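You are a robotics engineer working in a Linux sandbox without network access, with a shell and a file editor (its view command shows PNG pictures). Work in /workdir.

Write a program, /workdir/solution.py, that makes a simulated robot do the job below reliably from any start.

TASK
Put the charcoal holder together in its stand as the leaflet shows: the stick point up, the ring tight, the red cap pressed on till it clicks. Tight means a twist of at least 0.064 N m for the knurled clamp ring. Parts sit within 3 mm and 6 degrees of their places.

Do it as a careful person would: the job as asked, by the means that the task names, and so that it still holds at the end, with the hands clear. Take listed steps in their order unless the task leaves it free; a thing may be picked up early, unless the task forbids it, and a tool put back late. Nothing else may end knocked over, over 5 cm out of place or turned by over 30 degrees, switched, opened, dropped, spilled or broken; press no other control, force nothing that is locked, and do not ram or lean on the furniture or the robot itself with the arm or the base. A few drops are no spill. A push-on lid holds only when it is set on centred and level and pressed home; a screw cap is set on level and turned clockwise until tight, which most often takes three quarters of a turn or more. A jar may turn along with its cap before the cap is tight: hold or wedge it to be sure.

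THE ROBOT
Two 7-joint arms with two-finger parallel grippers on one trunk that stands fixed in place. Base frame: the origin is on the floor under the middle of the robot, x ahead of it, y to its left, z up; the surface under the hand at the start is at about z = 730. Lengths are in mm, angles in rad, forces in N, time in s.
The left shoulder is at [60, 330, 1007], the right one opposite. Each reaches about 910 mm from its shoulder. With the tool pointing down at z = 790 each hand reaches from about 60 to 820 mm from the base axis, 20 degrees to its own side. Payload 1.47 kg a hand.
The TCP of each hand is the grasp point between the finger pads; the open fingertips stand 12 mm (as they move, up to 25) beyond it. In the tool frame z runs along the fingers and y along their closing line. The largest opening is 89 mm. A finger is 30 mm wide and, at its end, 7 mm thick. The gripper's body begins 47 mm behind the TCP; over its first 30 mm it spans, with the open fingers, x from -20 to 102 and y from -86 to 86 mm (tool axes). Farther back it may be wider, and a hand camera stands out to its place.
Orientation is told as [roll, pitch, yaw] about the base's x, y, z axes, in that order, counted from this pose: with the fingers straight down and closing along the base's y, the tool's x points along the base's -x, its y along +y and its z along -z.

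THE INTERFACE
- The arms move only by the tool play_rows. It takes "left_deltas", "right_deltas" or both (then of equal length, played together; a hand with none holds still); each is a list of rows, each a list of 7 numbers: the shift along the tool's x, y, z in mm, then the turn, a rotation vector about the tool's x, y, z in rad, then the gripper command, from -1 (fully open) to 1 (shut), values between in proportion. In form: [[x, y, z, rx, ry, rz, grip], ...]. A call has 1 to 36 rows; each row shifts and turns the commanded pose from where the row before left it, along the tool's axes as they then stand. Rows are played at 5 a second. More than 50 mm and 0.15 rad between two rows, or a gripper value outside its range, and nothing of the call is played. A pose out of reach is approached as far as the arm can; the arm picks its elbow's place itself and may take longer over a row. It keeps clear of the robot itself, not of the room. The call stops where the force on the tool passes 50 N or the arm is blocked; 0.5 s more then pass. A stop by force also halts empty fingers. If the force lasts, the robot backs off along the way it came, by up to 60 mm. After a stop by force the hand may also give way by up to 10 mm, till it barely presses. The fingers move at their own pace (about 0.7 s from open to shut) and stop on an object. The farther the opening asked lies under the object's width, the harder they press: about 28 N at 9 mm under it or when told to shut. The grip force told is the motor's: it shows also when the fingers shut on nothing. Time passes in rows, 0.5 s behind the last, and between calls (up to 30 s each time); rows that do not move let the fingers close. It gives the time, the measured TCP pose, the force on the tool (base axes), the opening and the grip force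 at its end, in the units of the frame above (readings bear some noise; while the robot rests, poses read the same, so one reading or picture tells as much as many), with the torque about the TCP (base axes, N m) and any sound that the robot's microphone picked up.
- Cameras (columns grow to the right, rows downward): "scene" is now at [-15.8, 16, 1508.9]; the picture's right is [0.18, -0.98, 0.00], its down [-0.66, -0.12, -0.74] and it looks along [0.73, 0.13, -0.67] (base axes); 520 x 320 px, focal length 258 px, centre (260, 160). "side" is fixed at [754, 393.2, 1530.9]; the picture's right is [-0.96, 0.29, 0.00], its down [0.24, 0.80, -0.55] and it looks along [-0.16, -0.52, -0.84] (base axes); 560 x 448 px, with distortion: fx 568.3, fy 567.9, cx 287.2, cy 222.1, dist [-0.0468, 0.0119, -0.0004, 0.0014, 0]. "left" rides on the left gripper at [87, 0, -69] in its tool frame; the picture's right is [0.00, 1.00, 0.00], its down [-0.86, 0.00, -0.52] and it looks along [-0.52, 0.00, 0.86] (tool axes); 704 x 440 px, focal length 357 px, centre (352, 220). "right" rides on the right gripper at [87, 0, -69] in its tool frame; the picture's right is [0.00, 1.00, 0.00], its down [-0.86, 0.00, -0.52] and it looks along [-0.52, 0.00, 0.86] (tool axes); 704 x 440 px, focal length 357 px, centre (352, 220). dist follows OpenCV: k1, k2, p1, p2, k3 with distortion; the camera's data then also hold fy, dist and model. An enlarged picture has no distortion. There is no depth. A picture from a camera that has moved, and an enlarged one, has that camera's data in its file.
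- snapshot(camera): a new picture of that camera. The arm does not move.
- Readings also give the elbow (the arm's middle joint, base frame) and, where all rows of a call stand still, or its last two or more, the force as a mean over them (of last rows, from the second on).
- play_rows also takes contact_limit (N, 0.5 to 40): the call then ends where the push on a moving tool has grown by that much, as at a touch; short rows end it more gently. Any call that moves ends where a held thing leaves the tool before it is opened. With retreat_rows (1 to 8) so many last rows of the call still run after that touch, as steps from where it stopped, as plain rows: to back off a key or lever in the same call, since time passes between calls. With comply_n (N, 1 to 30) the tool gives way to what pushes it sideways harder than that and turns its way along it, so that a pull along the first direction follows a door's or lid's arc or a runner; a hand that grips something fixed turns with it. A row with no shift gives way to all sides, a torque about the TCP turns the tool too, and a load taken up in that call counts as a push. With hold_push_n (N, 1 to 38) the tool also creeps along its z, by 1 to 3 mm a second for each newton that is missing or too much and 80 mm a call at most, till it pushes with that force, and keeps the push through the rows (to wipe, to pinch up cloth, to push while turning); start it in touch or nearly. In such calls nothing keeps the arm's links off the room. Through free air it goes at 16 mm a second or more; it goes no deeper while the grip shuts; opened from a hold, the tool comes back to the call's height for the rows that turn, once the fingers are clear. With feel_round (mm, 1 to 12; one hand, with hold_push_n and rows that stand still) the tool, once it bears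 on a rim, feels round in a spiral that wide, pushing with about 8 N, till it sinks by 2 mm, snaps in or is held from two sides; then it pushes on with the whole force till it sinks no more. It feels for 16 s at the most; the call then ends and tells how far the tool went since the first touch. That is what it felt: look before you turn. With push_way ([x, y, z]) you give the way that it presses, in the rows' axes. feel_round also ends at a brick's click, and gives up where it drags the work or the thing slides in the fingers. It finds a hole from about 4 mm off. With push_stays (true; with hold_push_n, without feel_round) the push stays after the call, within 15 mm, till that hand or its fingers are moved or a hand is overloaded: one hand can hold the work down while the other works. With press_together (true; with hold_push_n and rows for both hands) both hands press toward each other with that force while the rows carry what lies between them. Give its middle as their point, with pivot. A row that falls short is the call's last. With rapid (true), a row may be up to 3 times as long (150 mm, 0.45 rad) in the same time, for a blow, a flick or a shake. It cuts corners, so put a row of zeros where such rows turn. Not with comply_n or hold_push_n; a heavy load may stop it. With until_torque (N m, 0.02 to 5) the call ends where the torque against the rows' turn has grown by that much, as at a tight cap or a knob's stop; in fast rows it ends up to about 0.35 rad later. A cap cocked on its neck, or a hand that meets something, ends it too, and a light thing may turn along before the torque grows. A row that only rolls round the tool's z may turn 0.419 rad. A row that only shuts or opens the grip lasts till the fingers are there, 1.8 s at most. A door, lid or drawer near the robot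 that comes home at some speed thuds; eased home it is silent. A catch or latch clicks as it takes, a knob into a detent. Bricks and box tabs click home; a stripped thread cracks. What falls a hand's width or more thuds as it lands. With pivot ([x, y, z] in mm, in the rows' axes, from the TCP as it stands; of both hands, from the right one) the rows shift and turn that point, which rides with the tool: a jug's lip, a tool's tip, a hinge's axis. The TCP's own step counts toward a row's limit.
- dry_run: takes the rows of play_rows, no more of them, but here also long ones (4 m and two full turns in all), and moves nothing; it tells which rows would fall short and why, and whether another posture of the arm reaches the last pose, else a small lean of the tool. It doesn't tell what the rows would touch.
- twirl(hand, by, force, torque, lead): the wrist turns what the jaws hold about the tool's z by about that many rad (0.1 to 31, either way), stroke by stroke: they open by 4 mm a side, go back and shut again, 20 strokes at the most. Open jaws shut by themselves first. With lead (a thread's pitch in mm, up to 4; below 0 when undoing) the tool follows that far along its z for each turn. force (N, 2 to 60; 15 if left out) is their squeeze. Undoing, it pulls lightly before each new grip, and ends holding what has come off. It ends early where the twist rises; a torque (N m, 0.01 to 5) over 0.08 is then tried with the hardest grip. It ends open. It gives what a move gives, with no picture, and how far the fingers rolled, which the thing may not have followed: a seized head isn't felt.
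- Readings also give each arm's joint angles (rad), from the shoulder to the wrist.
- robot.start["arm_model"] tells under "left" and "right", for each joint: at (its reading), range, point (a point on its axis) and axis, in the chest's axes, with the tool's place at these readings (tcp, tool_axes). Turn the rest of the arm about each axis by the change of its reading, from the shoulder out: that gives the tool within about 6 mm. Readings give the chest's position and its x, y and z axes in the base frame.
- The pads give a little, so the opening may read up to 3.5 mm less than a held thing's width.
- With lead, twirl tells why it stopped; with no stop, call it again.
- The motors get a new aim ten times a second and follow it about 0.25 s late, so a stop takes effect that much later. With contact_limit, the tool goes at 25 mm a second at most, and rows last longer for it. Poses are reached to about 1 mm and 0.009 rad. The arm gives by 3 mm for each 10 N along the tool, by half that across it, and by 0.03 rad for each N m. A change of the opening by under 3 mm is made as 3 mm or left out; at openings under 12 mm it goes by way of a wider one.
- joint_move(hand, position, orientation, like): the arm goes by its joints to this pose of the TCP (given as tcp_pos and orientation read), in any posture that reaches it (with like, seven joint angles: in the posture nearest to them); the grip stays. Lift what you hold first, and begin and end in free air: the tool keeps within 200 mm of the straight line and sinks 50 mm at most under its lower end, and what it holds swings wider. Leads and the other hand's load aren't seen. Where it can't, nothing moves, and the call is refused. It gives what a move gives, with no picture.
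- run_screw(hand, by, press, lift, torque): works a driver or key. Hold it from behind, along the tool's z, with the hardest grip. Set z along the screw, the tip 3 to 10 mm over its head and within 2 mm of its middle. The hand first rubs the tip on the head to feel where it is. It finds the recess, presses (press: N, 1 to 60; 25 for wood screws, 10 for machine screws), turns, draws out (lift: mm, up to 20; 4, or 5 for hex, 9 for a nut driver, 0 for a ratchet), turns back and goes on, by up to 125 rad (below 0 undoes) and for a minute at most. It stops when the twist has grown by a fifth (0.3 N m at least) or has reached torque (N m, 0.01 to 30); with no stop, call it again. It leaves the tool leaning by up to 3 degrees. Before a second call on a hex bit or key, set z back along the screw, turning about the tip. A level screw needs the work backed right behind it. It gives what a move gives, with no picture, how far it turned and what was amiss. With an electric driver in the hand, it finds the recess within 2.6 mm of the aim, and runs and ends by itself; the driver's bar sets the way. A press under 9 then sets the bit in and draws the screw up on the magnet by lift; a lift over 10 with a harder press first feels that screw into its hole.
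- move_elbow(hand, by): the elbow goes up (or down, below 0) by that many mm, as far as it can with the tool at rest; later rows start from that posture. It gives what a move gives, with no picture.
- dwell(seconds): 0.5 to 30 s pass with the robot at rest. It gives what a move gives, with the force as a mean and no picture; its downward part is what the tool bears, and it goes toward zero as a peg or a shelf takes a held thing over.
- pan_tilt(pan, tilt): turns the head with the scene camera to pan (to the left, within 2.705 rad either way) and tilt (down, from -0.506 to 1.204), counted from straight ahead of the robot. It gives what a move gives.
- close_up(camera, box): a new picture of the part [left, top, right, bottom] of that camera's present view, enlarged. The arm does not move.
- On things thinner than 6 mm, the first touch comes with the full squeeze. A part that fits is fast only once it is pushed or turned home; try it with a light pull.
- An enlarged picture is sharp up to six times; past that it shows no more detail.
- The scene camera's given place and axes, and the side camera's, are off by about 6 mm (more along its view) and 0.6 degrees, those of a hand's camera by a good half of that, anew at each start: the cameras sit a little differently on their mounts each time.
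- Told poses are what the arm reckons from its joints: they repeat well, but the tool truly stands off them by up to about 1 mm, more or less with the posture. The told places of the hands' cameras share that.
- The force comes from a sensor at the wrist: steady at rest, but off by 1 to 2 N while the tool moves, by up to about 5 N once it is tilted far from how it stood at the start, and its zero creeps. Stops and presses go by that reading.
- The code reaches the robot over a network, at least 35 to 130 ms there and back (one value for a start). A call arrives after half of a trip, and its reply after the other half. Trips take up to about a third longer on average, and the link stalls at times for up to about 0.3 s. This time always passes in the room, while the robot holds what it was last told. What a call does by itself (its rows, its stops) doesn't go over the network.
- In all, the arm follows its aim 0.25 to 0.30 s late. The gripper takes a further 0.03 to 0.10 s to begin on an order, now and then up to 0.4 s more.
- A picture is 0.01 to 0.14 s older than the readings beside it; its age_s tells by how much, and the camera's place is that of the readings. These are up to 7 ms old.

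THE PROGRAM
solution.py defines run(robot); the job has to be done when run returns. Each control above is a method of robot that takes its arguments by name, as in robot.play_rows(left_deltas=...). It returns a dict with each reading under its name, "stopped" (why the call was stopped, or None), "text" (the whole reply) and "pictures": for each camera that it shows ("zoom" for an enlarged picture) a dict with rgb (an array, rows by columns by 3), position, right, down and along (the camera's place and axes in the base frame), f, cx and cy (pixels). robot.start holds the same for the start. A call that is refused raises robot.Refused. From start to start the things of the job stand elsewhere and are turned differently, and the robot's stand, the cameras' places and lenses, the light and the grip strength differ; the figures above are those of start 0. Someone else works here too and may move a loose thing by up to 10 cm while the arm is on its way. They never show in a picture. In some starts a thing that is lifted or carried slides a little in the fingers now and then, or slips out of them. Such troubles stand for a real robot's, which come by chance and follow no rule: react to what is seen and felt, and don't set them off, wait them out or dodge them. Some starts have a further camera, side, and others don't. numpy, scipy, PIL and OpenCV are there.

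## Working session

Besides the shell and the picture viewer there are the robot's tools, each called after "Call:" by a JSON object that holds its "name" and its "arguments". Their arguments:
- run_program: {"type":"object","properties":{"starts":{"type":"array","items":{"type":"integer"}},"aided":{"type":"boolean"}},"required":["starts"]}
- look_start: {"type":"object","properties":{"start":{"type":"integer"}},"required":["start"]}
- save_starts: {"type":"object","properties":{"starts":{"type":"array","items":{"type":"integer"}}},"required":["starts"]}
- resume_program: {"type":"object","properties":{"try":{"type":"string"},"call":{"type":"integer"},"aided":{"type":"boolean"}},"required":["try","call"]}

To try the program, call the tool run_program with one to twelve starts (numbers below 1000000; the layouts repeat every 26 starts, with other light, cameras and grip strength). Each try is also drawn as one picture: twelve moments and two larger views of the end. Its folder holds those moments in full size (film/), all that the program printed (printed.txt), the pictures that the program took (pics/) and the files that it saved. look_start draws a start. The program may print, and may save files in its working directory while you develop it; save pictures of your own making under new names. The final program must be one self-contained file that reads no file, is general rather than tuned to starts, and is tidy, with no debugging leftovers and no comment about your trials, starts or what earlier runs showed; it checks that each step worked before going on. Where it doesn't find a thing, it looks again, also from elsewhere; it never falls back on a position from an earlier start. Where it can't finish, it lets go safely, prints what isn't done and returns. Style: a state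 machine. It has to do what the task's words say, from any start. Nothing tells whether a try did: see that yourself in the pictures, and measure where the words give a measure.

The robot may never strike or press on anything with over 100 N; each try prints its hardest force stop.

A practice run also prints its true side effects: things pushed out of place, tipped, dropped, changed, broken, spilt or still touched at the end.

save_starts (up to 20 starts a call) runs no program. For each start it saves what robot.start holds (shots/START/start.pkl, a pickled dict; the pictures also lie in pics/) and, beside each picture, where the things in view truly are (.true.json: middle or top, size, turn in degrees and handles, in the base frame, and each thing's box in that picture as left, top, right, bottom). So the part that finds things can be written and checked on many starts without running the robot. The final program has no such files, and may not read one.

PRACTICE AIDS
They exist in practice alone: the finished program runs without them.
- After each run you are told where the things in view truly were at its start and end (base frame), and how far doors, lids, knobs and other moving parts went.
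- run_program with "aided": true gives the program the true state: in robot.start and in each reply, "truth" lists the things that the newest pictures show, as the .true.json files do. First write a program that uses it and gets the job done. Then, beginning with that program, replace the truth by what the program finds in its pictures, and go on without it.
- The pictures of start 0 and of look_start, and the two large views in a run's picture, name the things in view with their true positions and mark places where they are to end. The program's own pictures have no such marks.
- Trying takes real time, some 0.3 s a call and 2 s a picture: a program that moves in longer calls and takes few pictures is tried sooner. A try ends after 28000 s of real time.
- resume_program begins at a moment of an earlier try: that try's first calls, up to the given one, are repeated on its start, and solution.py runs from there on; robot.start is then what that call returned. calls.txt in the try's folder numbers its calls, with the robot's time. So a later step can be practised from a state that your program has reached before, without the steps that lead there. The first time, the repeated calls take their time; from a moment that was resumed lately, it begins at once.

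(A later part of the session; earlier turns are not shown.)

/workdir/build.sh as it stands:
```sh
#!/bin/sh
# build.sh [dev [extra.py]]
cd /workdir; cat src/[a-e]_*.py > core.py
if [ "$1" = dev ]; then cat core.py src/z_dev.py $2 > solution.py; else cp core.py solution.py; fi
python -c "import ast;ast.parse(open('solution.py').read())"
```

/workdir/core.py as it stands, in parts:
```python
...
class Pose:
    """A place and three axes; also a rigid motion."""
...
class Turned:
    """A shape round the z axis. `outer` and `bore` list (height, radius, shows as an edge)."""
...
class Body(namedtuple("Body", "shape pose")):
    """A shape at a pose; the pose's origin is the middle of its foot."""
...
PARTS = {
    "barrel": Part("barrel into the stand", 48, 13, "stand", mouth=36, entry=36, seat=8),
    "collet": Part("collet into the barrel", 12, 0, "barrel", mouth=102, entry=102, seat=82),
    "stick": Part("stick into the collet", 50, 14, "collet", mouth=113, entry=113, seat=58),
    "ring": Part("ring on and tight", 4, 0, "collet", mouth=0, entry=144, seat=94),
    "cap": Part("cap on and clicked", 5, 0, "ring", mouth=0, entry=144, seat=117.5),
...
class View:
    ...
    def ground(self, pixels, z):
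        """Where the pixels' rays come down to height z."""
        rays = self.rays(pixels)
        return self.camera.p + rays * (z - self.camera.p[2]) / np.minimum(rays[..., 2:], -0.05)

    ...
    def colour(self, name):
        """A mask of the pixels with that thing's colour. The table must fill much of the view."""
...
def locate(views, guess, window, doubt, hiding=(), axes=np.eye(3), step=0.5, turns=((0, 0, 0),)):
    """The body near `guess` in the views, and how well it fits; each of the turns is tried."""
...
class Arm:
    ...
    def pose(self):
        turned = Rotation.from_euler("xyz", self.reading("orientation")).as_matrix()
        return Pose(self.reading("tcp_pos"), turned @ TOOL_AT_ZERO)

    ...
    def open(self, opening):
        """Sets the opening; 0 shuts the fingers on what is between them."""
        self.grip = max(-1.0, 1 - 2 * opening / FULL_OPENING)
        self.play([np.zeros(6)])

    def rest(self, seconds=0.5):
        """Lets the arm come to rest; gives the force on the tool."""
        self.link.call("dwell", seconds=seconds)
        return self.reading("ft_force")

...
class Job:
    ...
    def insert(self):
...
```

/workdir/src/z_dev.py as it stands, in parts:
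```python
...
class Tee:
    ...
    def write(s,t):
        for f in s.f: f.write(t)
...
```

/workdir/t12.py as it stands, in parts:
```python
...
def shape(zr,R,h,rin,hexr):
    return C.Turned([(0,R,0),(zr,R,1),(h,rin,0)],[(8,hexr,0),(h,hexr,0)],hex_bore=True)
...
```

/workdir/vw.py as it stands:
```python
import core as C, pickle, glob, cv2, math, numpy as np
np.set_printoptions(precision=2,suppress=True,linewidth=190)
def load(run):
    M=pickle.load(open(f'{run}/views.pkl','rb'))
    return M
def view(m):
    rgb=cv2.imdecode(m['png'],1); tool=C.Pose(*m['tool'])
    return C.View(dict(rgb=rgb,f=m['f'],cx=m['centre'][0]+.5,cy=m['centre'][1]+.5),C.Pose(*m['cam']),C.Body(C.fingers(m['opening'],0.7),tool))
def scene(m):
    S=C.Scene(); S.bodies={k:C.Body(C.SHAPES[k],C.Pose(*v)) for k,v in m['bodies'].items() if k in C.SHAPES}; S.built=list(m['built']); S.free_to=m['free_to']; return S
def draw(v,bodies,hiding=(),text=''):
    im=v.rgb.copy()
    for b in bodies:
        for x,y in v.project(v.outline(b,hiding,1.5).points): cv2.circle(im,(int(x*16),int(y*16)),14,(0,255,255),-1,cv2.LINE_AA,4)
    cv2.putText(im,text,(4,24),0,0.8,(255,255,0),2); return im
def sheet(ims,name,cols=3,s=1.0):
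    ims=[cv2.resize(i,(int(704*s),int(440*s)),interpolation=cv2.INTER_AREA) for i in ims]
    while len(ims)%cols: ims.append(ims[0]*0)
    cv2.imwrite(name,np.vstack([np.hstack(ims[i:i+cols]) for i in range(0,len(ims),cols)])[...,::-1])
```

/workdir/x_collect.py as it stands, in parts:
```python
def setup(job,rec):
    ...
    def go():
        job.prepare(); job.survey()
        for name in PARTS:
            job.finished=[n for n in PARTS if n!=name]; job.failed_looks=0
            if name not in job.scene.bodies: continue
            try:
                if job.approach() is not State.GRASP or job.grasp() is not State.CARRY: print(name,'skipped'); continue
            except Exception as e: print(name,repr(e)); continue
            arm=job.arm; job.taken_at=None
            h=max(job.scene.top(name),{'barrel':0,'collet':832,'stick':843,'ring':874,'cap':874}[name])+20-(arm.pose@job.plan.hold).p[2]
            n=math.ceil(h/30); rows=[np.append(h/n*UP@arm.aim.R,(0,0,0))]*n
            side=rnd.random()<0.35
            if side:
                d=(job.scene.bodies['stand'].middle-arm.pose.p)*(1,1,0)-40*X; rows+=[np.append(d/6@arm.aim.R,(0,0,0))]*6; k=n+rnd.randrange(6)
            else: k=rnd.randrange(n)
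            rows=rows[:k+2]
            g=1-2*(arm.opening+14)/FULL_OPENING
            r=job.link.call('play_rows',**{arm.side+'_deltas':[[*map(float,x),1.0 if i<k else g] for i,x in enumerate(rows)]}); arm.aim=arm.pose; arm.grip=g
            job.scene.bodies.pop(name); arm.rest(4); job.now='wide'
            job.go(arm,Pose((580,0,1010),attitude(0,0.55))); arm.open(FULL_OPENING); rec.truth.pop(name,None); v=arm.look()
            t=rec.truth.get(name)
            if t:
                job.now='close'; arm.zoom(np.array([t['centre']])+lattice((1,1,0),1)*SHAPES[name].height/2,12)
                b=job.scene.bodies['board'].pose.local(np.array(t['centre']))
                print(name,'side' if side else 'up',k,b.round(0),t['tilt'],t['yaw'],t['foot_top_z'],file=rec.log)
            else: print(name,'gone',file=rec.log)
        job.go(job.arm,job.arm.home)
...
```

Call:
{"name": "run_program", "arguments": {"starts": [26,27,28,29,30,31,32,33,34,35], "aided": true}}

```text
start 26: the program ran to its end; ended at 97 s after 69 calls; force stops 0; side effects: none; picture: runs/023_start26/film.png
truly, at the start (base frame, mm): iron holder stand middle [701.0, 61.0, 748.0], turned -104.0 degrees; walnut holder barrel middle [730.0, -190.0, 782.0], turned -90.0 degrees; brass collet middle [665.0, -95.0, 763.0], turned -90.0 degrees; thick charcoal stick middle [730.0, -125.0, 777.0], turned -90.0 degrees; knurled clamp ring middle [665.0, -165.0, 764.0], turned -90.0 degrees; red point cap middle [730.0, -65.0, 767.0], turned -90.0 degrees; holder parts board middle [705.0, -130.0, 746.0], turned -90.0 degrees
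truly, at the end (base frame, mm): iron holder stand middle [701.0, 61.0, 748.0], turned -104.0 degrees; walnut holder barrel middle [653.0, -123.0, 758.0], turned -64.0 degrees; brass collet middle [665.0, -95.0, 763.0], turned -90.0 degrees; thick charcoal stick middle [730.0, -125.0, 777.0], turned -96.0 degrees; knurled clamp ring middle [676.0, -142.0, 761.0], turned -89.0 degrees; red point cap middle [730.0, -65.0, 767.0], turned -90.0 degrees; holder parts board middle [705.0, -130.0, 746.0], turned -90.0 degrees
collet KeyError('barrel')
cap KeyError('ring')
real 90 calls 69 sim 97.1

start 27: the program ran to its end; ended at 97 s after 68 calls; force stops 0; side effects: none; picture: runs/023_start27/film.png
truly, at the start (base frame, mm): iron holder stand middle [657.0, 104.0, 748.0], turned -88.0 degrees; walnut holder barrel middle [683.0, -132.0, 782.0], turned -88.0 degrees; brass collet middle [614.0, -40.0, 763.0], turned -88.0 degrees; thick charcoal stick middle [680.0, -67.0, 777.0], turned -88.0 degrees; knurled clamp ring middle [617.0, -110.0, 764.0], turned -88.0 degrees; red point cap middle [678.0, -7.0, 767.0], turned -88.0 degrees; holder parts board middle [655.0, -73.0, 746.0], turned -88.0 degrees; leaflet middle [914.0, 34.0, 863.0], turned -91.0 degrees
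truly, at the end (base frame, mm): iron holder stand middle [657.0, 104.0, 748.0], turned -88.0 degrees; walnut holder barrel middle [683.0, -132.0, 782.0], turned -88.0 degrees; brass collet middle [614.0, -40.0, 763.0], turned -88.0 degrees; thick charcoal stick middle [679.0, -115.0, 752.0], turned 132.0 degrees; knurled clamp ring middle [618.0, -110.0, 764.0], turned -82.0 degrees; red point cap middle [678.0, -7.0, 767.0], turned -88.0 degrees
collet KeyError('barrel')
cap KeyError('ring')
real 81 calls 68 sim 96.8

start 28: the program ran to its end; ended at 100 s after 68 calls; force stops 0; side effects: none; picture: runs/023_start28/film.png
truly, at the start (base frame, mm): iron holder stand middle [651.0, 110.0, 748.0], turned -88.0 degrees; walnut holder barrel middle [680.0, -140.0, 782.0], turned -90.0 degrees; brass collet middle [615.0, -45.0, 763.0], turned -90.0 degrees; thick charcoal stick middle [680.0, -75.0, 777.0], turned -90.0 degrees; knurled clamp ring middle [615.0, -115.0, 764.0], turned -90.0 degrees; red point cap middle [680.0, -15.0, 767.0], turned -90.0 degrees; holder parts board middle [655.0, -80.0, 746.0], turned -90.0 degrees
truly, at the end (base frame, mm): iron holder stand middle [651.0, 110.0, 748.0], turned -88.0 degrees; walnut holder barrel middle [669.0, -133.0, 788.0], turned -91.0 degrees; brass collet middle [615.0, -44.0, 763.0], turned -91.0 degrees; thick charcoal stick middle [680.0, -74.0, 777.0], turned -99.0 degrees; knurled clamp ring middle [560.0, 6.0, 743.0], turned -144.0 degrees; red point cap middle [680.0, -15.0, 767.0], turned -90.0 degrees; holder parts board middle [655.0, -80.0, 746.0], turned -90.0 degrees
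collet KeyError('barrel')
cap KeyError('ring')
real 87 calls 68 sim 99.5

start 29: the program ran to its end; ended at 100 s after 70 calls; force stops 0; side effects: none; picture: runs/023_start29/film.png
truly, at the start (base frame, mm): iron holder stand middle [695.0, 114.0, 748.0], turned -62.0 degrees; walnut holder barrel middle [735.0, -141.0, 782.0], turned -88.0 degrees; brass collet middle [667.0, -48.0, 763.0], turned -88.0 degrees; thick charcoal stick middle [733.0, -76.0, 777.0], turned -88.0 degrees; knurled clamp ring middle [670.0, -118.0, 764.0], turned -88.0 degrees; red point cap middle [732.0, -16.0, 767.0], turned -88.0 degrees
truly, at the end (base frame, mm): iron holder stand middle [695.0, 114.0, 748.0], turned -62.0 degrees; walnut holder barrel middle [735.0, -141.0, 782.0], turned -88.0 degrees; brass collet middle [667.0, -48.0, 763.0], turned -88.0 degrees; thick charcoal stick middle [676.0, 33.0, 734.0], turned -107.0 degrees; knurled clamp ring middle [669.0, -118.0, 764.0], turned -100.0 degrees; red point cap middle [731.0, -16.0, 767.0], turned -88.0 degrees
collet KeyError('barrel')
cap KeyError('ring')
real 83 calls 70 sim 99.9

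start 30: the program ran to its end; ended at 99 s after 69 calls; force stops 0; side effects: none; picture: runs/023_start30/film.png
truly, at the start (base frame, mm): iron holder stand middle [649.0, 202.0, 748.0], turned -72.0 degrees; walnut holder barrel middle [680.0, -40.0, 782.0], turned -90.0 degrees; brass collet middle [615.0, 55.0, 763.0], turned -90.0 degrees; thick charcoal stick middle [680.0, 25.0, 777.0], turned -90.0 degrees; knurled clamp ring middle [615.0, -15.0, 764.0], turned -90.0 degrees; red point cap middle [680.0, 85.0, 767.0], turned -90.0 degrees
truly, at the end (base frame, mm): iron holder stand middle [649.0, 202.0, 748.0], turned -72.0 degrees; walnut holder barrel middle [680.0, -40.0, 782.0], turned -91.0 degrees; brass collet middle [615.0, 55.0, 763.0], turned -90.0 degrees; thick charcoal stick middle [664.0, -10.0, 752.0], turned -23.0 degrees; knurled clamp ring middle [615.0, -14.0, 764.0], turned -91.0 degrees; red point cap middle [680.0, 85.0, 767.0], turned -90.0 degrees
collet KeyError('barrel')
cap KeyError('ring')
real 84 calls 69 sim 98.9

start 31: the program ran to its end; ended at 103 s after 68 calls; force stops 0; side effects: none; picture: runs/023_start31/film.png
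truly, at the start (base frame, mm): iron holder stand middle [633.0, 162.0, 748.0], turned -81.0 degrees; walnut holder barrel middle [680.0, -90.0, 782.0], turned -90.0 degrees; brass collet middle [615.0, 5.0, 763.0], turned -90.0 degrees; thick charcoal stick middle [680.0, -25.0, 777.0], turned -90.0 degrees; knurled clamp ring middle [615.0, -65.0, 764.0], turned -90.0 degrees; red point cap middle [680.0, 35.0, 767.0], turned -90.0 degrees; holder parts board middle [655.0, -30.0, 746.0], turned -90.0 degrees
truly, at the end (base frame, mm): iron holder stand middle [633.0, 162.0, 748.0], turned -81.0 degrees; walnut holder barrel middle [530.0, 147.0, 740.0], turned -68.0 degrees; brass collet middle [615.0, 5.0, 763.0], turned -90.0 degrees; thick charcoal stick middle [560.0, 116.0, 734.0], turned 4.0 degrees; knurled clamp ring middle [615.0, -64.0, 764.0], turned -88.0 degrees; red point cap middle [680.0, 35.0, 767.0], turned -90.0 degrees; leaflet middle [889.0, 195.0, 863.0], turned -91.0 degrees
collet KeyError('barrel')
cap KeyError('ring')
real 88 calls 68 sim 102.9

start 32: the program ran to its end; ended at 100 s after 70 calls; force stops 0; side effects: none; picture: runs/023_start32/film.png
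truly, at the start (base frame, mm): iron holder stand middle [585.0, 58.0, 748.0], turned -81.0 degrees; walnut holder barrel middle [630.0, -190.0, 782.0], turned -90.0 degrees; brass collet middle [565.0, -95.0, 763.0], turned -90.0 degrees; thick charcoal stick middle [630.0, -125.0, 777.0], turned -90.0 degrees; knurled clamp ring middle [565.0, -165.0, 764.0], turned -90.0 degrees; red point cap middle [630.0, -65.0, 767.0], turned -90.0 degrees; holder parts board middle [605.0, -130.0, 746.0], turned -90.0 degrees
truly, at the end (base frame, mm): iron holder stand middle [585.0, 58.0, 748.0], turned -81.0 degrees; walnut holder barrel middle [630.0, -190.0, 782.0], turned -90.0 degrees; brass collet middle [565.0, -95.0, 763.0], turned -90.0 degrees; thick charcoal stick middle [633.0, -128.0, 777.0], turned -120.0 degrees; knurled clamp ring middle [565.0, -165.0, 764.0], turned -87.0 degrees; red point cap middle [630.0, -65.0, 767.0], turned -90.0 degrees; holder parts board middle [605.0, -130.0, 746.0], turned -90.0 degrees
collet KeyError('barrel')
cap KeyError('ring')
real 87 calls 70 sim 100.0

start 33: the program ran to its end; ended at 100 s after 70 calls; force stops 0; side effects: holder stick on the floor; picture: runs/023_start33/film.png
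truly, at the start (base frame, mm): iron holder stand middle [678.0, 48.0, 748.0], turned -90.0 degrees; walnut holder barrel middle [730.0, -190.0, 782.0], turned -90.0 degrees; brass collet middle [665.0, -95.0, 763.0], turned -90.0 degrees; thick charcoal stick middle [730.0, -125.0, 777.0], turned -90.0 degrees; knurled clamp ring middle [665.0, -165.0, 764.0], turned -90.0 degrees; red point cap middle [730.0, -65.0, 767.0], turned -90.0 degrees; holder parts board middle [705.0, -130.0, 746.0], turned -90.0 degrees
truly, at the end (base frame, mm): iron holder stand middle [678.0, 48.0, 748.0], turned -90.0 degrees; walnut holder barrel middle [730.0, -190.0, 782.0], turned -90.0 degrees; brass collet middle [665.0, -95.0, 763.0], turned -90.0 degrees; thick charcoal stick middle [320.0, -527.0, 4.0], turned -160.0 degrees; knurled clamp ring middle [666.0, -165.0, 764.0], turned -91.0 degrees; red point cap middle [730.0, -65.0, 767.0], turned -90.0 degrees; holder parts board middle [705.0, -130.0, 746.0], turned -90.0 degrees
collet KeyError('barrel')
cap KeyError('ring')
real 84 calls 70 sim 100.3

start 34: the program ran to its end; ended at 98 s after 70 calls; force stops 0; side effects: none; picture: runs/023_start34/film.png
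truly, at the start (base frame, mm): iron holder stand middle [690.0, 21.0, 748.0], turned -88.0 degrees; walnut holder barrel middle [730.0, -240.0, 782.0], turned -90.0 degrees; brass collet middle [665.0, -145.0, 763.0], turned -90.0 degrees; thick charcoal stick middle [730.0, -175.0, 777.0], turned -90.0 degrees; knurled clamp ring middle [665.0, -215.0, 764.0], turned -90.0 degrees; red point cap middle [730.0, -115.0, 767.0], turned -90.0 degrees; holder parts board middle [705.0, -180.0, 746.0], turned -90.0 degrees
truly, at the end (base frame, mm): iron holder stand middle [690.0, 21.0, 748.0], turned -88.0 degrees; walnut holder barrel middle [652.0, -325.0, 740.0], turned 33.0 degrees; brass collet middle [665.0, -145.0, 763.0], turned -90.0 degrees; thick charcoal stick middle [694.0, -43.0, 734.0], turned -125.0 degrees; knurled clamp ring middle [664.0, -215.0, 764.0], turned -90.0 degrees; red point cap middle [730.0, -115.0, 767.0], turned -90.0 degrees; holder parts board middle [705.0, -180.0, 746.0], turned -90.0 degrees
collet KeyError('barrel')
cap KeyError('ring')
real 82 calls 70 sim 98.2

start 35: the program ran to its end; ended at 103 s after 68 calls; force stops 0; side effects: none; picture: runs/023_start35/film.png
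truly, at the start (base frame, mm): iron holder stand middle [705.0, 223.0, 748.0], turned -111.0 degrees; walnut holder barrel middle [730.0, -40.0, 782.0], turned -90.0 degrees; brass collet middle [665.0, 55.0, 763.0], turned -90.0 degrees; thick charcoal stick middle [730.0, 25.0, 777.0], turned -90.0 degrees; knurled clamp ring middle [665.0, -15.0, 764.0], turned -90.0 degrees; red point cap middle [730.0, 85.0, 767.0], turned -90.0 degrees; holder parts board middle [705.0, 20.0, 746.0], turned -90.0 degrees
truly, at the end (base frame, mm): iron holder stand middle [705.0, 223.0, 748.0], turned -111.0 degrees; walnut holder barrel middle [730.0, -40.0, 782.0], turned -88.0 degrees; brass collet middle [665.0, 55.0, 763.0], turned -90.0 degrees; thick charcoal stick middle [743.0, 17.0, 783.0], turned -64.0 degrees; knurled clamp ring middle [617.0, 185.0, 744.0], turned -159.0 degrees; red point cap middle [730.0, 85.0, 767.0], turned -90.0 degrees
collet KeyError('barrel')
cap KeyError('ring')
real 86 calls 68 sim 102.4
```

```bash
cd /workdir && grep -h "^\(barrel\|stick\|ring\|collet\|cap\) \(up\|side\|gone\|skip\)" runs/023_*/log.txt | sort -s -k1,1 | cut -c1-70; python - <<'E'
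s=open('x_collect.py').read()
s=s.replace("for name in PARTS:\n","for name in ('cap','collet'):\n").replace("job.scene.bodies.pop(name); arm.rest(4)","arm.rest(4)")
open('x_collect.py','w').write(s)
E
./build.sh dev x_collect.py; cat > t15.py <<'E'
from vw import *
import sys
ims=[]
for r in sorted(glob.glob(sys.argv[1])):
    for m in load(r):
        if m['state']=='close' and m['truth'][m['part']]['tilt']>2:
            t=m['truth'][m['part']]; ims.append(draw(view(m),[],text=f"{r[-2:]} {m['part']} {t['tilt']}"))
sheet(ims,'o.jpg',5,0.5)
E
python t15.py 'runs/023_*'
```

```text
barrel side 4 [ 6. 12. 64.] 0 -89.0 [748.0, 842.0]
barrel up 2 [ 25. -60.  52.] 0 -88.0 [735.0, 829.0]
barrel up 1 [ 13. -54.  57.] 18 -91.0 [738.0, 837.0]
barrel up 0 [ 24. -59.  52.] 0 -88.0 [735.0, 829.0]
barrel up 1 [ 26. -59.  51.] 0 -91.0 [735.0, 829.0]
barrel side 8 [-126.  178.    9.] 90 -69.0 [730.0, 750.0]
barrel up 0 [ 25. -60.  53.] 0 -90.0 [735.0, 829.0]
barrel up 2 [ 25. -59.  51.] 0 -90.0 [735.0, 829.0]
barrel side 3 [ 22. -45.  63.] 0 -89.0 [748.0, 842.0]
barrel up 1 [ 23. -60.  51.] 0 -88.0 [735.0, 829.0]
ring up 3 [-29. -11.  30.] 90 -89.0 [748.0, 774.0]
ring up 1 [-39. -36.  34.] 0 -82.0 [748.0, 781.0]
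ring side 5 [-95.  85.  12.] 90 -144.0 [727.0, 760.0]
ring up 2 [-41. -34.  34.] 0 -100.0 [748.0, 781.0]
ring up 0 [-39. -33.  33.] 0 -91.0 [748.0, 781.0]
ring up 2 [-41. -33.  33.] 0 -88.0 [748.0, 781.0]
ring up 0 [-40. -35.  35.] 0 -87.0 [748.0, 781.0]
ring up 0 [-39. -34.  33.] 0 -91.0 [748.0, 781.0]
ring up 0 [-42. -35.  32.] 0 -90.0 [748.0, 781.0]
ring side 7 [-88. 166.  13.] 90 -159.0 [730.0, 757.0]
stick up 2 [25.  6. 46.] 0 -96.0 [734.0, 820.0]
stick side 4 [ 22. -43.  22.] 90 132.0 [747.0, 757.0]
stick up 0 [24.  5. 46.] 0 -99.0 [734.0, 820.0]
stick side 6 [-29. 117.   4.] 90 -107.0 [729.0, 739.0]
stick up 2 [ 10. -29.  21.] 90 -23.0 [747.0, 757.0]
stick side 8 [-96. 147.   3.] 90 4.0 [729.0, 739.0]
stick up 1 [28.  2. 48.] 7 -120.0 [734.0, 820.0]
stick side 8 [-385. -397. -727.] 90 -160.0 [-1.0, 9.0]
stick side 5 [-12. 137.   2.] 90 -125.0 [730.0, 738.0]
stick up 1 [36. -3. 52.] 24 -64.0 [742.0, 825.0]
```

View /workdir/o.jpg

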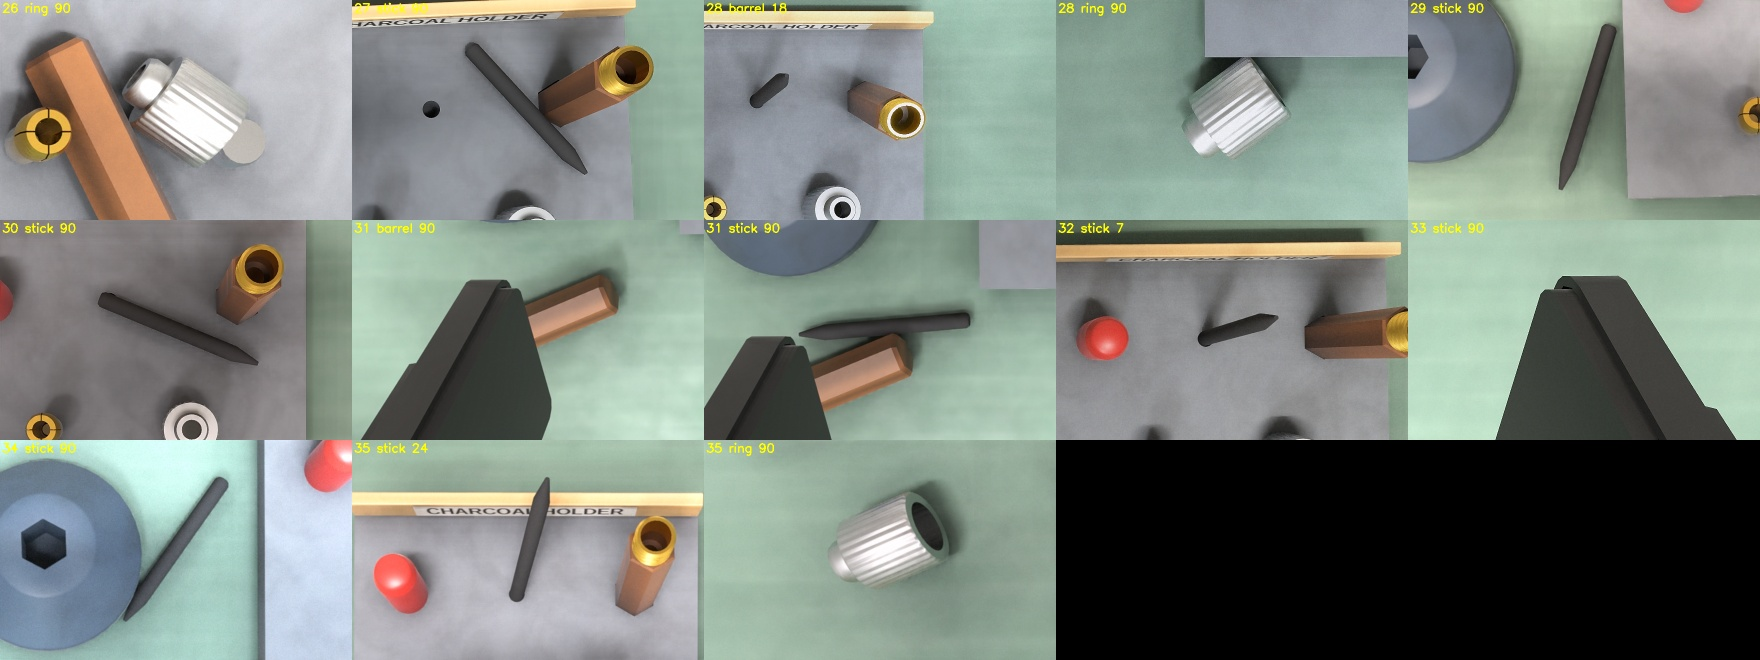

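Call:
{"name": "run_program", "arguments": {"starts": [36,37,38,52,53,54,55,56,57,58], "aided": true}}

```text
start 36: the program ran to its end; ended at 74 s after 51 calls; force stops 0; side effects: none; picture: runs/024_start36/film.png
truly, at the start (base frame, mm): iron holder stand middle [700.0, 180.0, 748.0], turned -94.0 degrees; walnut holder barrel middle [730.0, -90.0, 782.0], turned -90.0 degrees; brass collet middle [665.0, 5.0, 763.0], turned -90.0 degrees; thick charcoal stick middle [730.0, -25.0, 777.0], turned -90.0 degrees; knurled clamp ring middle [665.0, -65.0, 764.0], turned -90.0 degrees; red point cap middle [730.0, 35.0, 767.0], turned -90.0 degrees; holder parts board middle [705.0, -30.0, 746.0], turned -90.0 degrees
truly, at the end (base frame, mm): iron holder stand middle [700.0, 180.0, 748.0], turned -94.0 degrees; walnut holder barrel middle [730.0, -90.0, 782.0], turned -90.0 degrees; brass collet middle [665.0, 5.0, 764.0], turned -97.0 degrees; thick charcoal stick middle [730.0, -25.0, 777.0], turned -90.0 degrees; knurled clamp ring middle [665.0, -65.0, 764.0], turned -90.0 degrees; red point cap middle [726.0, 120.0, 741.0], turned -142.0 degrees
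real 65 calls 51 sim 74.5

start 37: the program ran to its end; ended at 76 s after 53 calls; force stops 0; side effects: none; picture: runs/024_start37/film.png
truly, at the start (base frame, mm): iron holder stand middle [695.0, 77.0, 748.0], turned -102.0 degrees; walnut holder barrel middle [730.0, -190.0, 782.0], turned -90.0 degrees; brass collet middle [665.0, -95.0, 763.0], turned -90.0 degrees; thick charcoal stick middle [730.0, -125.0, 777.0], turned -90.0 degrees; knurled clamp ring middle [665.0, -165.0, 764.0], turned -90.0 degrees; red point cap middle [730.0, -65.0, 767.0], turned -90.0 degrees
truly, at the end (base frame, mm): iron holder stand middle [695.0, 77.0, 748.0], turned -102.0 degrees; walnut holder barrel middle [730.0, -190.0, 782.0], turned -90.0 degrees; brass collet middle [665.0, -95.0, 764.0], turned -97.0 degrees; thick charcoal stick middle [730.0, -125.0, 777.0], turned -90.0 degrees; knurled clamp ring middle [665.0, -165.0, 764.0], turned -90.0 degrees; red point cap middle [731.0, -65.0, 767.0], turned -90.0 degrees; holder parts board middle [705.0, -130.0, 746.0], turned -90.0 degrees
real 63 calls 53 sim 75.6

start 38: the program ran to its end; ended at 76 s after 52 calls; force stops 0; side effects: none; picture: runs/024_start38/film.png
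truly, at the start (base frame, mm): iron holder stand middle [703.0, 107.0, 748.0], turned -96.0 degrees; walnut holder barrel middle [730.0, -140.0, 782.0], turned -90.0 degrees; brass collet middle [665.0, -45.0, 763.0], turned -90.0 degrees; thick charcoal stick middle [730.0, -75.0, 777.0], turned -90.0 degrees; knurled clamp ring middle [665.0, -115.0, 764.0], turned -90.0 degrees; red point cap middle [730.0, -15.0, 767.0], turned -90.0 degrees; holder parts board middle [705.0, -80.0, 746.0], turned -90.0 degrees; leaflet middle [934.0, 87.0, 863.0], turned -93.0 degrees
truly, at the end (base frame, mm): iron holder stand middle [703.0, 107.0, 748.0], turned -96.0 degrees; walnut holder barrel middle [730.0, -140.0, 782.0], turned -90.0 degrees; brass collet middle [665.0, -45.0, 764.0], turned -82.0 degrees; thick charcoal stick middle [730.0, -75.0, 777.0], turned -90.0 degrees; knurled clamp ring middle [665.0, -115.0, 764.0], turned -90.0 degrees; red point cap middle [731.0, -14.0, 767.0], turned -102.0 degrees
real 67 calls 52 sim 75.8

start 52: the program ran to its end; ended at 80 s after 52 calls; force stops 0; side effects: none; picture: runs/024_start52/film.png
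truly, at the start (base frame, mm): iron holder stand middle [701.0, 61.0, 748.0], turned -104.0 degrees; walnut holder barrel middle [730.0, -190.0, 782.0], turned -90.0 degrees; brass collet middle [665.0, -95.0, 763.0], turned -90.0 degrees; thick charcoal stick middle [730.0, -125.0, 777.0], turned -90.0 degrees; knurled clamp ring middle [665.0, -165.0, 764.0], turned -90.0 degrees; red point cap middle [730.0, -65.0, 767.0], turned -90.0 degrees; holder parts board middle [705.0, -130.0, 746.0], turned -90.0 degrees
truly, at the end (base frame, mm): iron holder stand middle [701.0, 61.0, 748.0], turned -104.0 degrees; walnut holder barrel middle [730.0, -190.0, 782.0], turned -90.0 degrees; brass collet middle [665.0, -95.0, 764.0], turned -94.0 degrees; thick charcoal stick middle [730.0, -125.0, 777.0], turned -90.0 degrees; knurled clamp ring middle [665.0, -165.0, 764.0], turned -90.0 degrees; red point cap middle [751.0, -43.0, 759.0], turned -51.0 degrees; holder parts board middle [705.0, -130.0, 746.0], turned -90.0 degrees
real 66 calls 52 sim 79.6

start 53: the program ran to its end; ended at 76 s after 52 calls; force stops 0; side effects: none; picture: runs/024_start53/film.png
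truly, at the start (base frame, mm): iron holder stand middle [657.0, 104.0, 748.0], turned -88.0 degrees; walnut holder barrel middle [683.0, -132.0, 782.0], turned -88.0 degrees; brass collet middle [614.0, -40.0, 763.0], turned -88.0 degrees; thick charcoal stick middle [680.0, -67.0, 777.0], turned -88.0 degrees; knurled clamp ring middle [617.0, -110.0, 764.0], turned -88.0 degrees; red point cap middle [678.0, -7.0, 767.0], turned -88.0 degrees; holder parts board middle [655.0, -73.0, 746.0], turned -88.0 degrees
truly, at the end (base frame, mm): iron holder stand middle [657.0, 104.0, 748.0], turned -88.0 degrees; walnut holder barrel middle [683.0, -132.0, 782.0], turned -88.0 degrees; brass collet middle [604.0, 54.0, 738.0], turned -53.0 degrees; thick charcoal stick middle [680.0, -67.0, 777.0], turned -88.0 degrees; knurled clamp ring middle [617.0, -110.0, 764.0], turned -88.0 degrees; red point cap middle [640.0, 10.0, 759.0], turned -115.0 degrees
real 65 calls 52 sim 76.1

start 54: the program ran to its end; ended at 47 s after 32 calls; force stops 0; side effects: none; picture: runs/024_start54/film.png
truly, at the start (base frame, mm): iron holder stand middle [651.0, 110.0, 748.0], turned -88.0 degrees; walnut holder barrel middle [680.0, -140.0, 782.0], turned -90.0 degrees; brass collet middle [615.0, -45.0, 763.0], turned -90.0 degrees; thick charcoal stick middle [680.0, -75.0, 777.0], turned -90.0 degrees; knurled clamp ring middle [615.0, -115.0, 764.0], turned -90.0 degrees; red point cap middle [680.0, -15.0, 767.0], turned -90.0 degrees; holder parts board middle [655.0, -80.0, 746.0], turned -90.0 degrees
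truly, at the end (base frame, mm): iron holder stand middle [651.0, 110.0, 748.0], turned -88.0 degrees; walnut holder barrel middle [680.0, -140.0, 782.0], turned -90.0 degrees; brass collet middle [615.0, -45.0, 763.0], turned -90.0 degrees; thick charcoal stick middle [680.0, -75.0, 777.0], turned -90.0 degrees; knurled clamp ring middle [615.0, -115.0, 764.0], turned -90.0 degrees; red point cap middle [712.0, 51.0, 741.0], turned -162.0 degrees; holder parts board middle [655.0, -80.0, 746.0], turned -90.0 degrees
real 42 calls 32 sim 47.4

start 55: the program ran to its end; ended at 74 s after 52 calls; force stops 0; side effects: none; picture: runs/024_start55/film.png
truly, at the start (base frame, mm): iron holder stand middle [695.0, 114.0, 748.0], turned -62.0 degrees; walnut holder barrel middle [735.0, -141.0, 782.0], turned -88.0 degrees; brass collet middle [667.0, -48.0, 763.0], turned -88.0 degrees; thick charcoal stick middle [733.0, -76.0, 777.0], turned -88.0 degrees; knurled clamp ring middle [670.0, -118.0, 764.0], turned -88.0 degrees; red point cap middle [732.0, -16.0, 767.0], turned -88.0 degrees; holder parts board middle [709.0, -81.0, 746.0], turned -88.0 degrees
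truly, at the end (base frame, mm): iron holder stand middle [695.0, 114.0, 748.0], turned -62.0 degrees; walnut holder barrel middle [735.0, -141.0, 782.0], turned -88.0 degrees; brass collet middle [667.0, -48.0, 764.0], turned -88.0 degrees; thick charcoal stick middle [733.0, -76.0, 777.0], turned -88.0 degrees; knurled clamp ring middle [670.0, -118.0, 764.0], turned -88.0 degrees; red point cap middle [732.0, -17.0, 767.0], turned -95.0 degrees
real 62 calls 52 sim 73.9

start 56: the program ran to its end; ended at 78 s after 51 calls; force stops 0; side effects: none; picture: runs/024_start56/film.png
truly, at the start (base frame, mm): iron holder stand middle [649.0, 202.0, 748.0], turned -72.0 degrees; walnut holder barrel middle [680.0, -40.0, 782.0], turned -90.0 degrees; brass collet middle [615.0, 55.0, 763.0], turned -90.0 degrees; thick charcoal stick middle [680.0, 25.0, 777.0], turned -90.0 degrees; knurled clamp ring middle [615.0, -15.0, 764.0], turned -90.0 degrees; red point cap middle [680.0, 85.0, 767.0], turned -90.0 degrees; holder parts board middle [655.0, 20.0, 746.0], turned -90.0 degrees
truly, at the end (base frame, mm): iron holder stand middle [649.0, 202.0, 748.0], turned -72.0 degrees; walnut holder barrel middle [680.0, -40.0, 782.0], turned -90.0 degrees; brass collet middle [486.0, 226.0, 738.0], turned -9.0 degrees; thick charcoal stick middle [680.0, 25.0, 777.0], turned -90.0 degrees; knurled clamp ring middle [615.0, -15.0, 764.0], turned -90.0 degrees; red point cap middle [679.0, 86.0, 767.0], turned -87.0 degrees
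real 68 calls 51 sim 78.0

start 57: the program ran to its end; ended at 76 s after 51 calls; force stops 0; side effects: none; picture: runs/024_start57/film.png
truly, at the start (base frame, mm): iron holder stand middle [633.0, 162.0, 748.0], turned -81.0 degrees; walnut holder barrel middle [680.0, -90.0, 782.0], turned -90.0 degrees; brass collet middle [615.0, 5.0, 763.0], turned -90.0 degrees; thick charcoal stick middle [680.0, -25.0, 777.0], turned -90.0 degrees; knurled clamp ring middle [615.0, -65.0, 764.0], turned -90.0 degrees; red point cap middle [680.0, 35.0, 767.0], turned -90.0 degrees; holder parts board middle [655.0, -30.0, 746.0], turned -90.0 degrees
truly, at the end (base frame, mm): iron holder stand middle [633.0, 162.0, 748.0], turned -81.0 degrees; walnut holder barrel middle [680.0, -90.0, 782.0], turned -90.0 degrees; brass collet middle [598.0, 104.0, 738.0], turned -152.0 degrees; thick charcoal stick middle [680.0, -25.0, 777.0], turned -90.0 degrees; knurled clamp ring middle [615.0, -65.0, 764.0], turned -90.0 degrees; red point cap middle [730.0, 175.0, 741.0], turned 107.0 degrees; leaflet middle [889.0, 195.0, 863.0], turned -91.0 degrees
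real 64 calls 51 sim 76.3

start 58: the program ran to its end; ended at 80 s after 51 calls; force stops 0; side effects: none; picture: runs/024_start58/film.png
truly, at the start (base frame, mm): iron holder stand middle [585.0, 58.0, 748.0], turned -81.0 degrees; walnut holder barrel middle [630.0, -190.0, 782.0], turned -90.0 degrees; brass collet middle [565.0, -95.0, 763.0], turned -90.0 degrees; thick charcoal stick middle [630.0, -125.0, 777.0], turned -90.0 degrees; knurled clamp ring middle [565.0, -165.0, 764.0], turned -90.0 degrees; red point cap middle [630.0, -65.0, 767.0], turned -90.0 degrees; holder parts board middle [605.0, -130.0, 746.0], turned -90.0 degrees
truly, at the end (base frame, mm): iron holder stand middle [585.0, 58.0, 748.0], turned -81.0 degrees; walnut holder barrel middle [630.0, -191.0, 782.0], turned -90.0 degrees; brass collet middle [565.0, -96.0, 764.0], turned -79.0 degrees; thick charcoal stick middle [630.0, -126.0, 777.0], turned -90.0 degrees; knurled clamp ring middle [565.0, -165.0, 764.0], turned -90.0 degrees; red point cap middle [650.0, -88.0, 759.0], turned 66.0 degrees; holder parts board middle [605.0, -131.0, 746.0], turned -90.0 degrees
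real 66 calls 51 sim 80.3
```

```bash
cd /workdir; python t15.py 'runs/024_*'; python - <<'E'
from vw import *
a=cv2.imread('o.jpg')
# empty board close look
m=[m for m in load('runs/022_start11') if m['state']=='survey' and m['part']=='cap'][0]
v=view(m); im=v.rgb[50:220,370:580]
m=[m for m in load('runs/022_start6') if m['state']=='survey' and m['part']=='ring' and m['f']<400][1]
im2=view(m).rgb[230:400,494:704]
m=[m for m in load('runs/024_start57') if m['state']=='wide'][1]
im3=view(m).rgb[40:210,260:470]
b=np.hstack([cv2.resize(i,(586,474),interpolation=cv2.INTER_CUBIC) for i in (im,im2,im3)])[...,::-1]
b=np.pad(b,((0,0),(0,a.shape[1]-b.shape[1]),(0,0)))
cv2.imwrite('o.jpg',np.vstack([a,b]))
E
```

```text
(no output)
```

View /workdir/o.jpg

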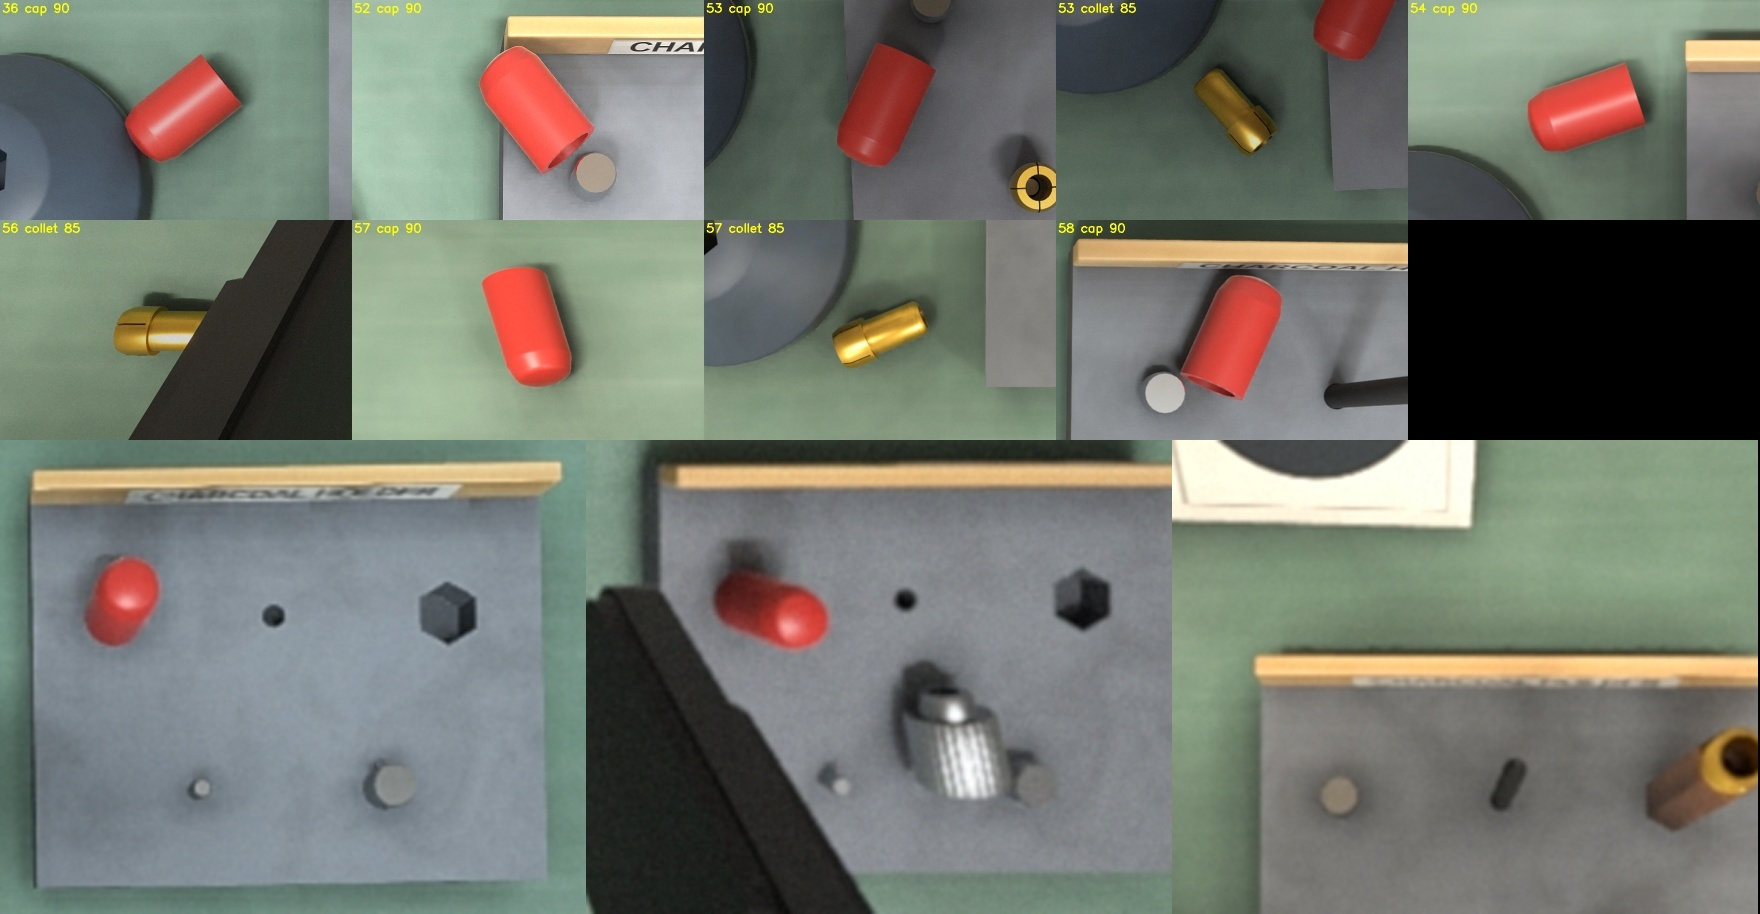

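```bash
cd /workdir && cat > t16.py <<'E'
from vw import *
for r,part,loc in (('runs/024_start52','cap',(25,65)),('runs/024_start58','cap',(25,65)),('runs/023_start26','ring',(-40,-35))):
    m=[m for m in load(r) if m['state']=='close' and m['part']==part][0]; v=view(m); t=m['truth']['board']
    p=np.array([t['centre'][0]+loc[0],t['centre'][1]+loc[1],748]); res=[]
    for h in range(4,22,2):
        for rad in (6,6.5,7,7.5,8,8.5):
            b,q=C.locate([v],C.Body(C.Turned([(0,rad,1),(h,rad,1)]),C.Pose(p)),(1.5,1.5,0),(1,1,0,0,0,0)); res.append((round(q,2),h,rad,(b.pose.p-p)[:2].round(1).tolist()))
    print(r,sorted(res)[::-1][:5])
E
python t16.py; python - <<'E'
import sys; sys.path.insert(0,'/workdir')
from vw import *
# table extent as seen from the lookouts
for m in [m for m in load('/workdir/runs/021_start6') if m['state']=='survey' and m['f']<400]:
    v=view(m); t=cv2.erode(v.colour('table'),np.ones((7,7))); px=np.argwhere(t>0)[:,::-1]; g=v.ground(px,730)
    print(m['tool'][0].round(),np.percentile(g[:,0],[0.1,99.9]).round(),np.percentile(g[:,1],[0.1,99.9]).round(), v.ground(np.array([[352,439],[352,0]]),730)[:,0].round())
E
```

```text
runs/024_start52 [(0.63, 12, 6.5, [0.6, -0.0]), (0.63, 8, 6.5, [1.9, -0.8]), (0.62, 10, 6.5, [1.2, -0.4]), (0.62, 6, 6.5, [2.5, -1.1]), (0.59, 14, 6.5, [-0.0, 0.3])]
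runs/024_start58 [(0.75, 12, 6.5, [-0.6, 0.8]), (0.74, 14, 6.5, [-0.7, 1.1]), (0.68, 8, 6.5, [-0.5, -0.0]), (0.67, 10, 6.5, [-0.5, 0.4]), (0.66, 16, 6.5, [-0.7, 1.5])]
runs/023_start26 [(0.31, 6, 7.5, [2.1, -1.5]), (0.29, 4, 7, [1.8, -2.5]), (0.28, 14, 7, [0.7, 1.9]), (0.28, 12, 7, [1.0, 0.9]), (0.28, 10, 7.5, [1.6, 0.4])]
[ 580.   -0. 1010.] [384. 857.] [-383.  378.] [384. 858.]
[ 580.   -0. 1010.] [383. 860.] [-386.  377.] [385. 860.]
[ 660.  140. 1010.] [465. 939.] [-241.  518.] [465. 940.]
[ 660. -140. 1010.] [465. 939.] [-521.  239.] [465. 940.]
[ 440.    0. 1010.] [245. 720.] [-384.  377.] [245. 720.]
[ 540.  330. 1010.] [346. 822.] [-50. 643.] [346. 821.]
```

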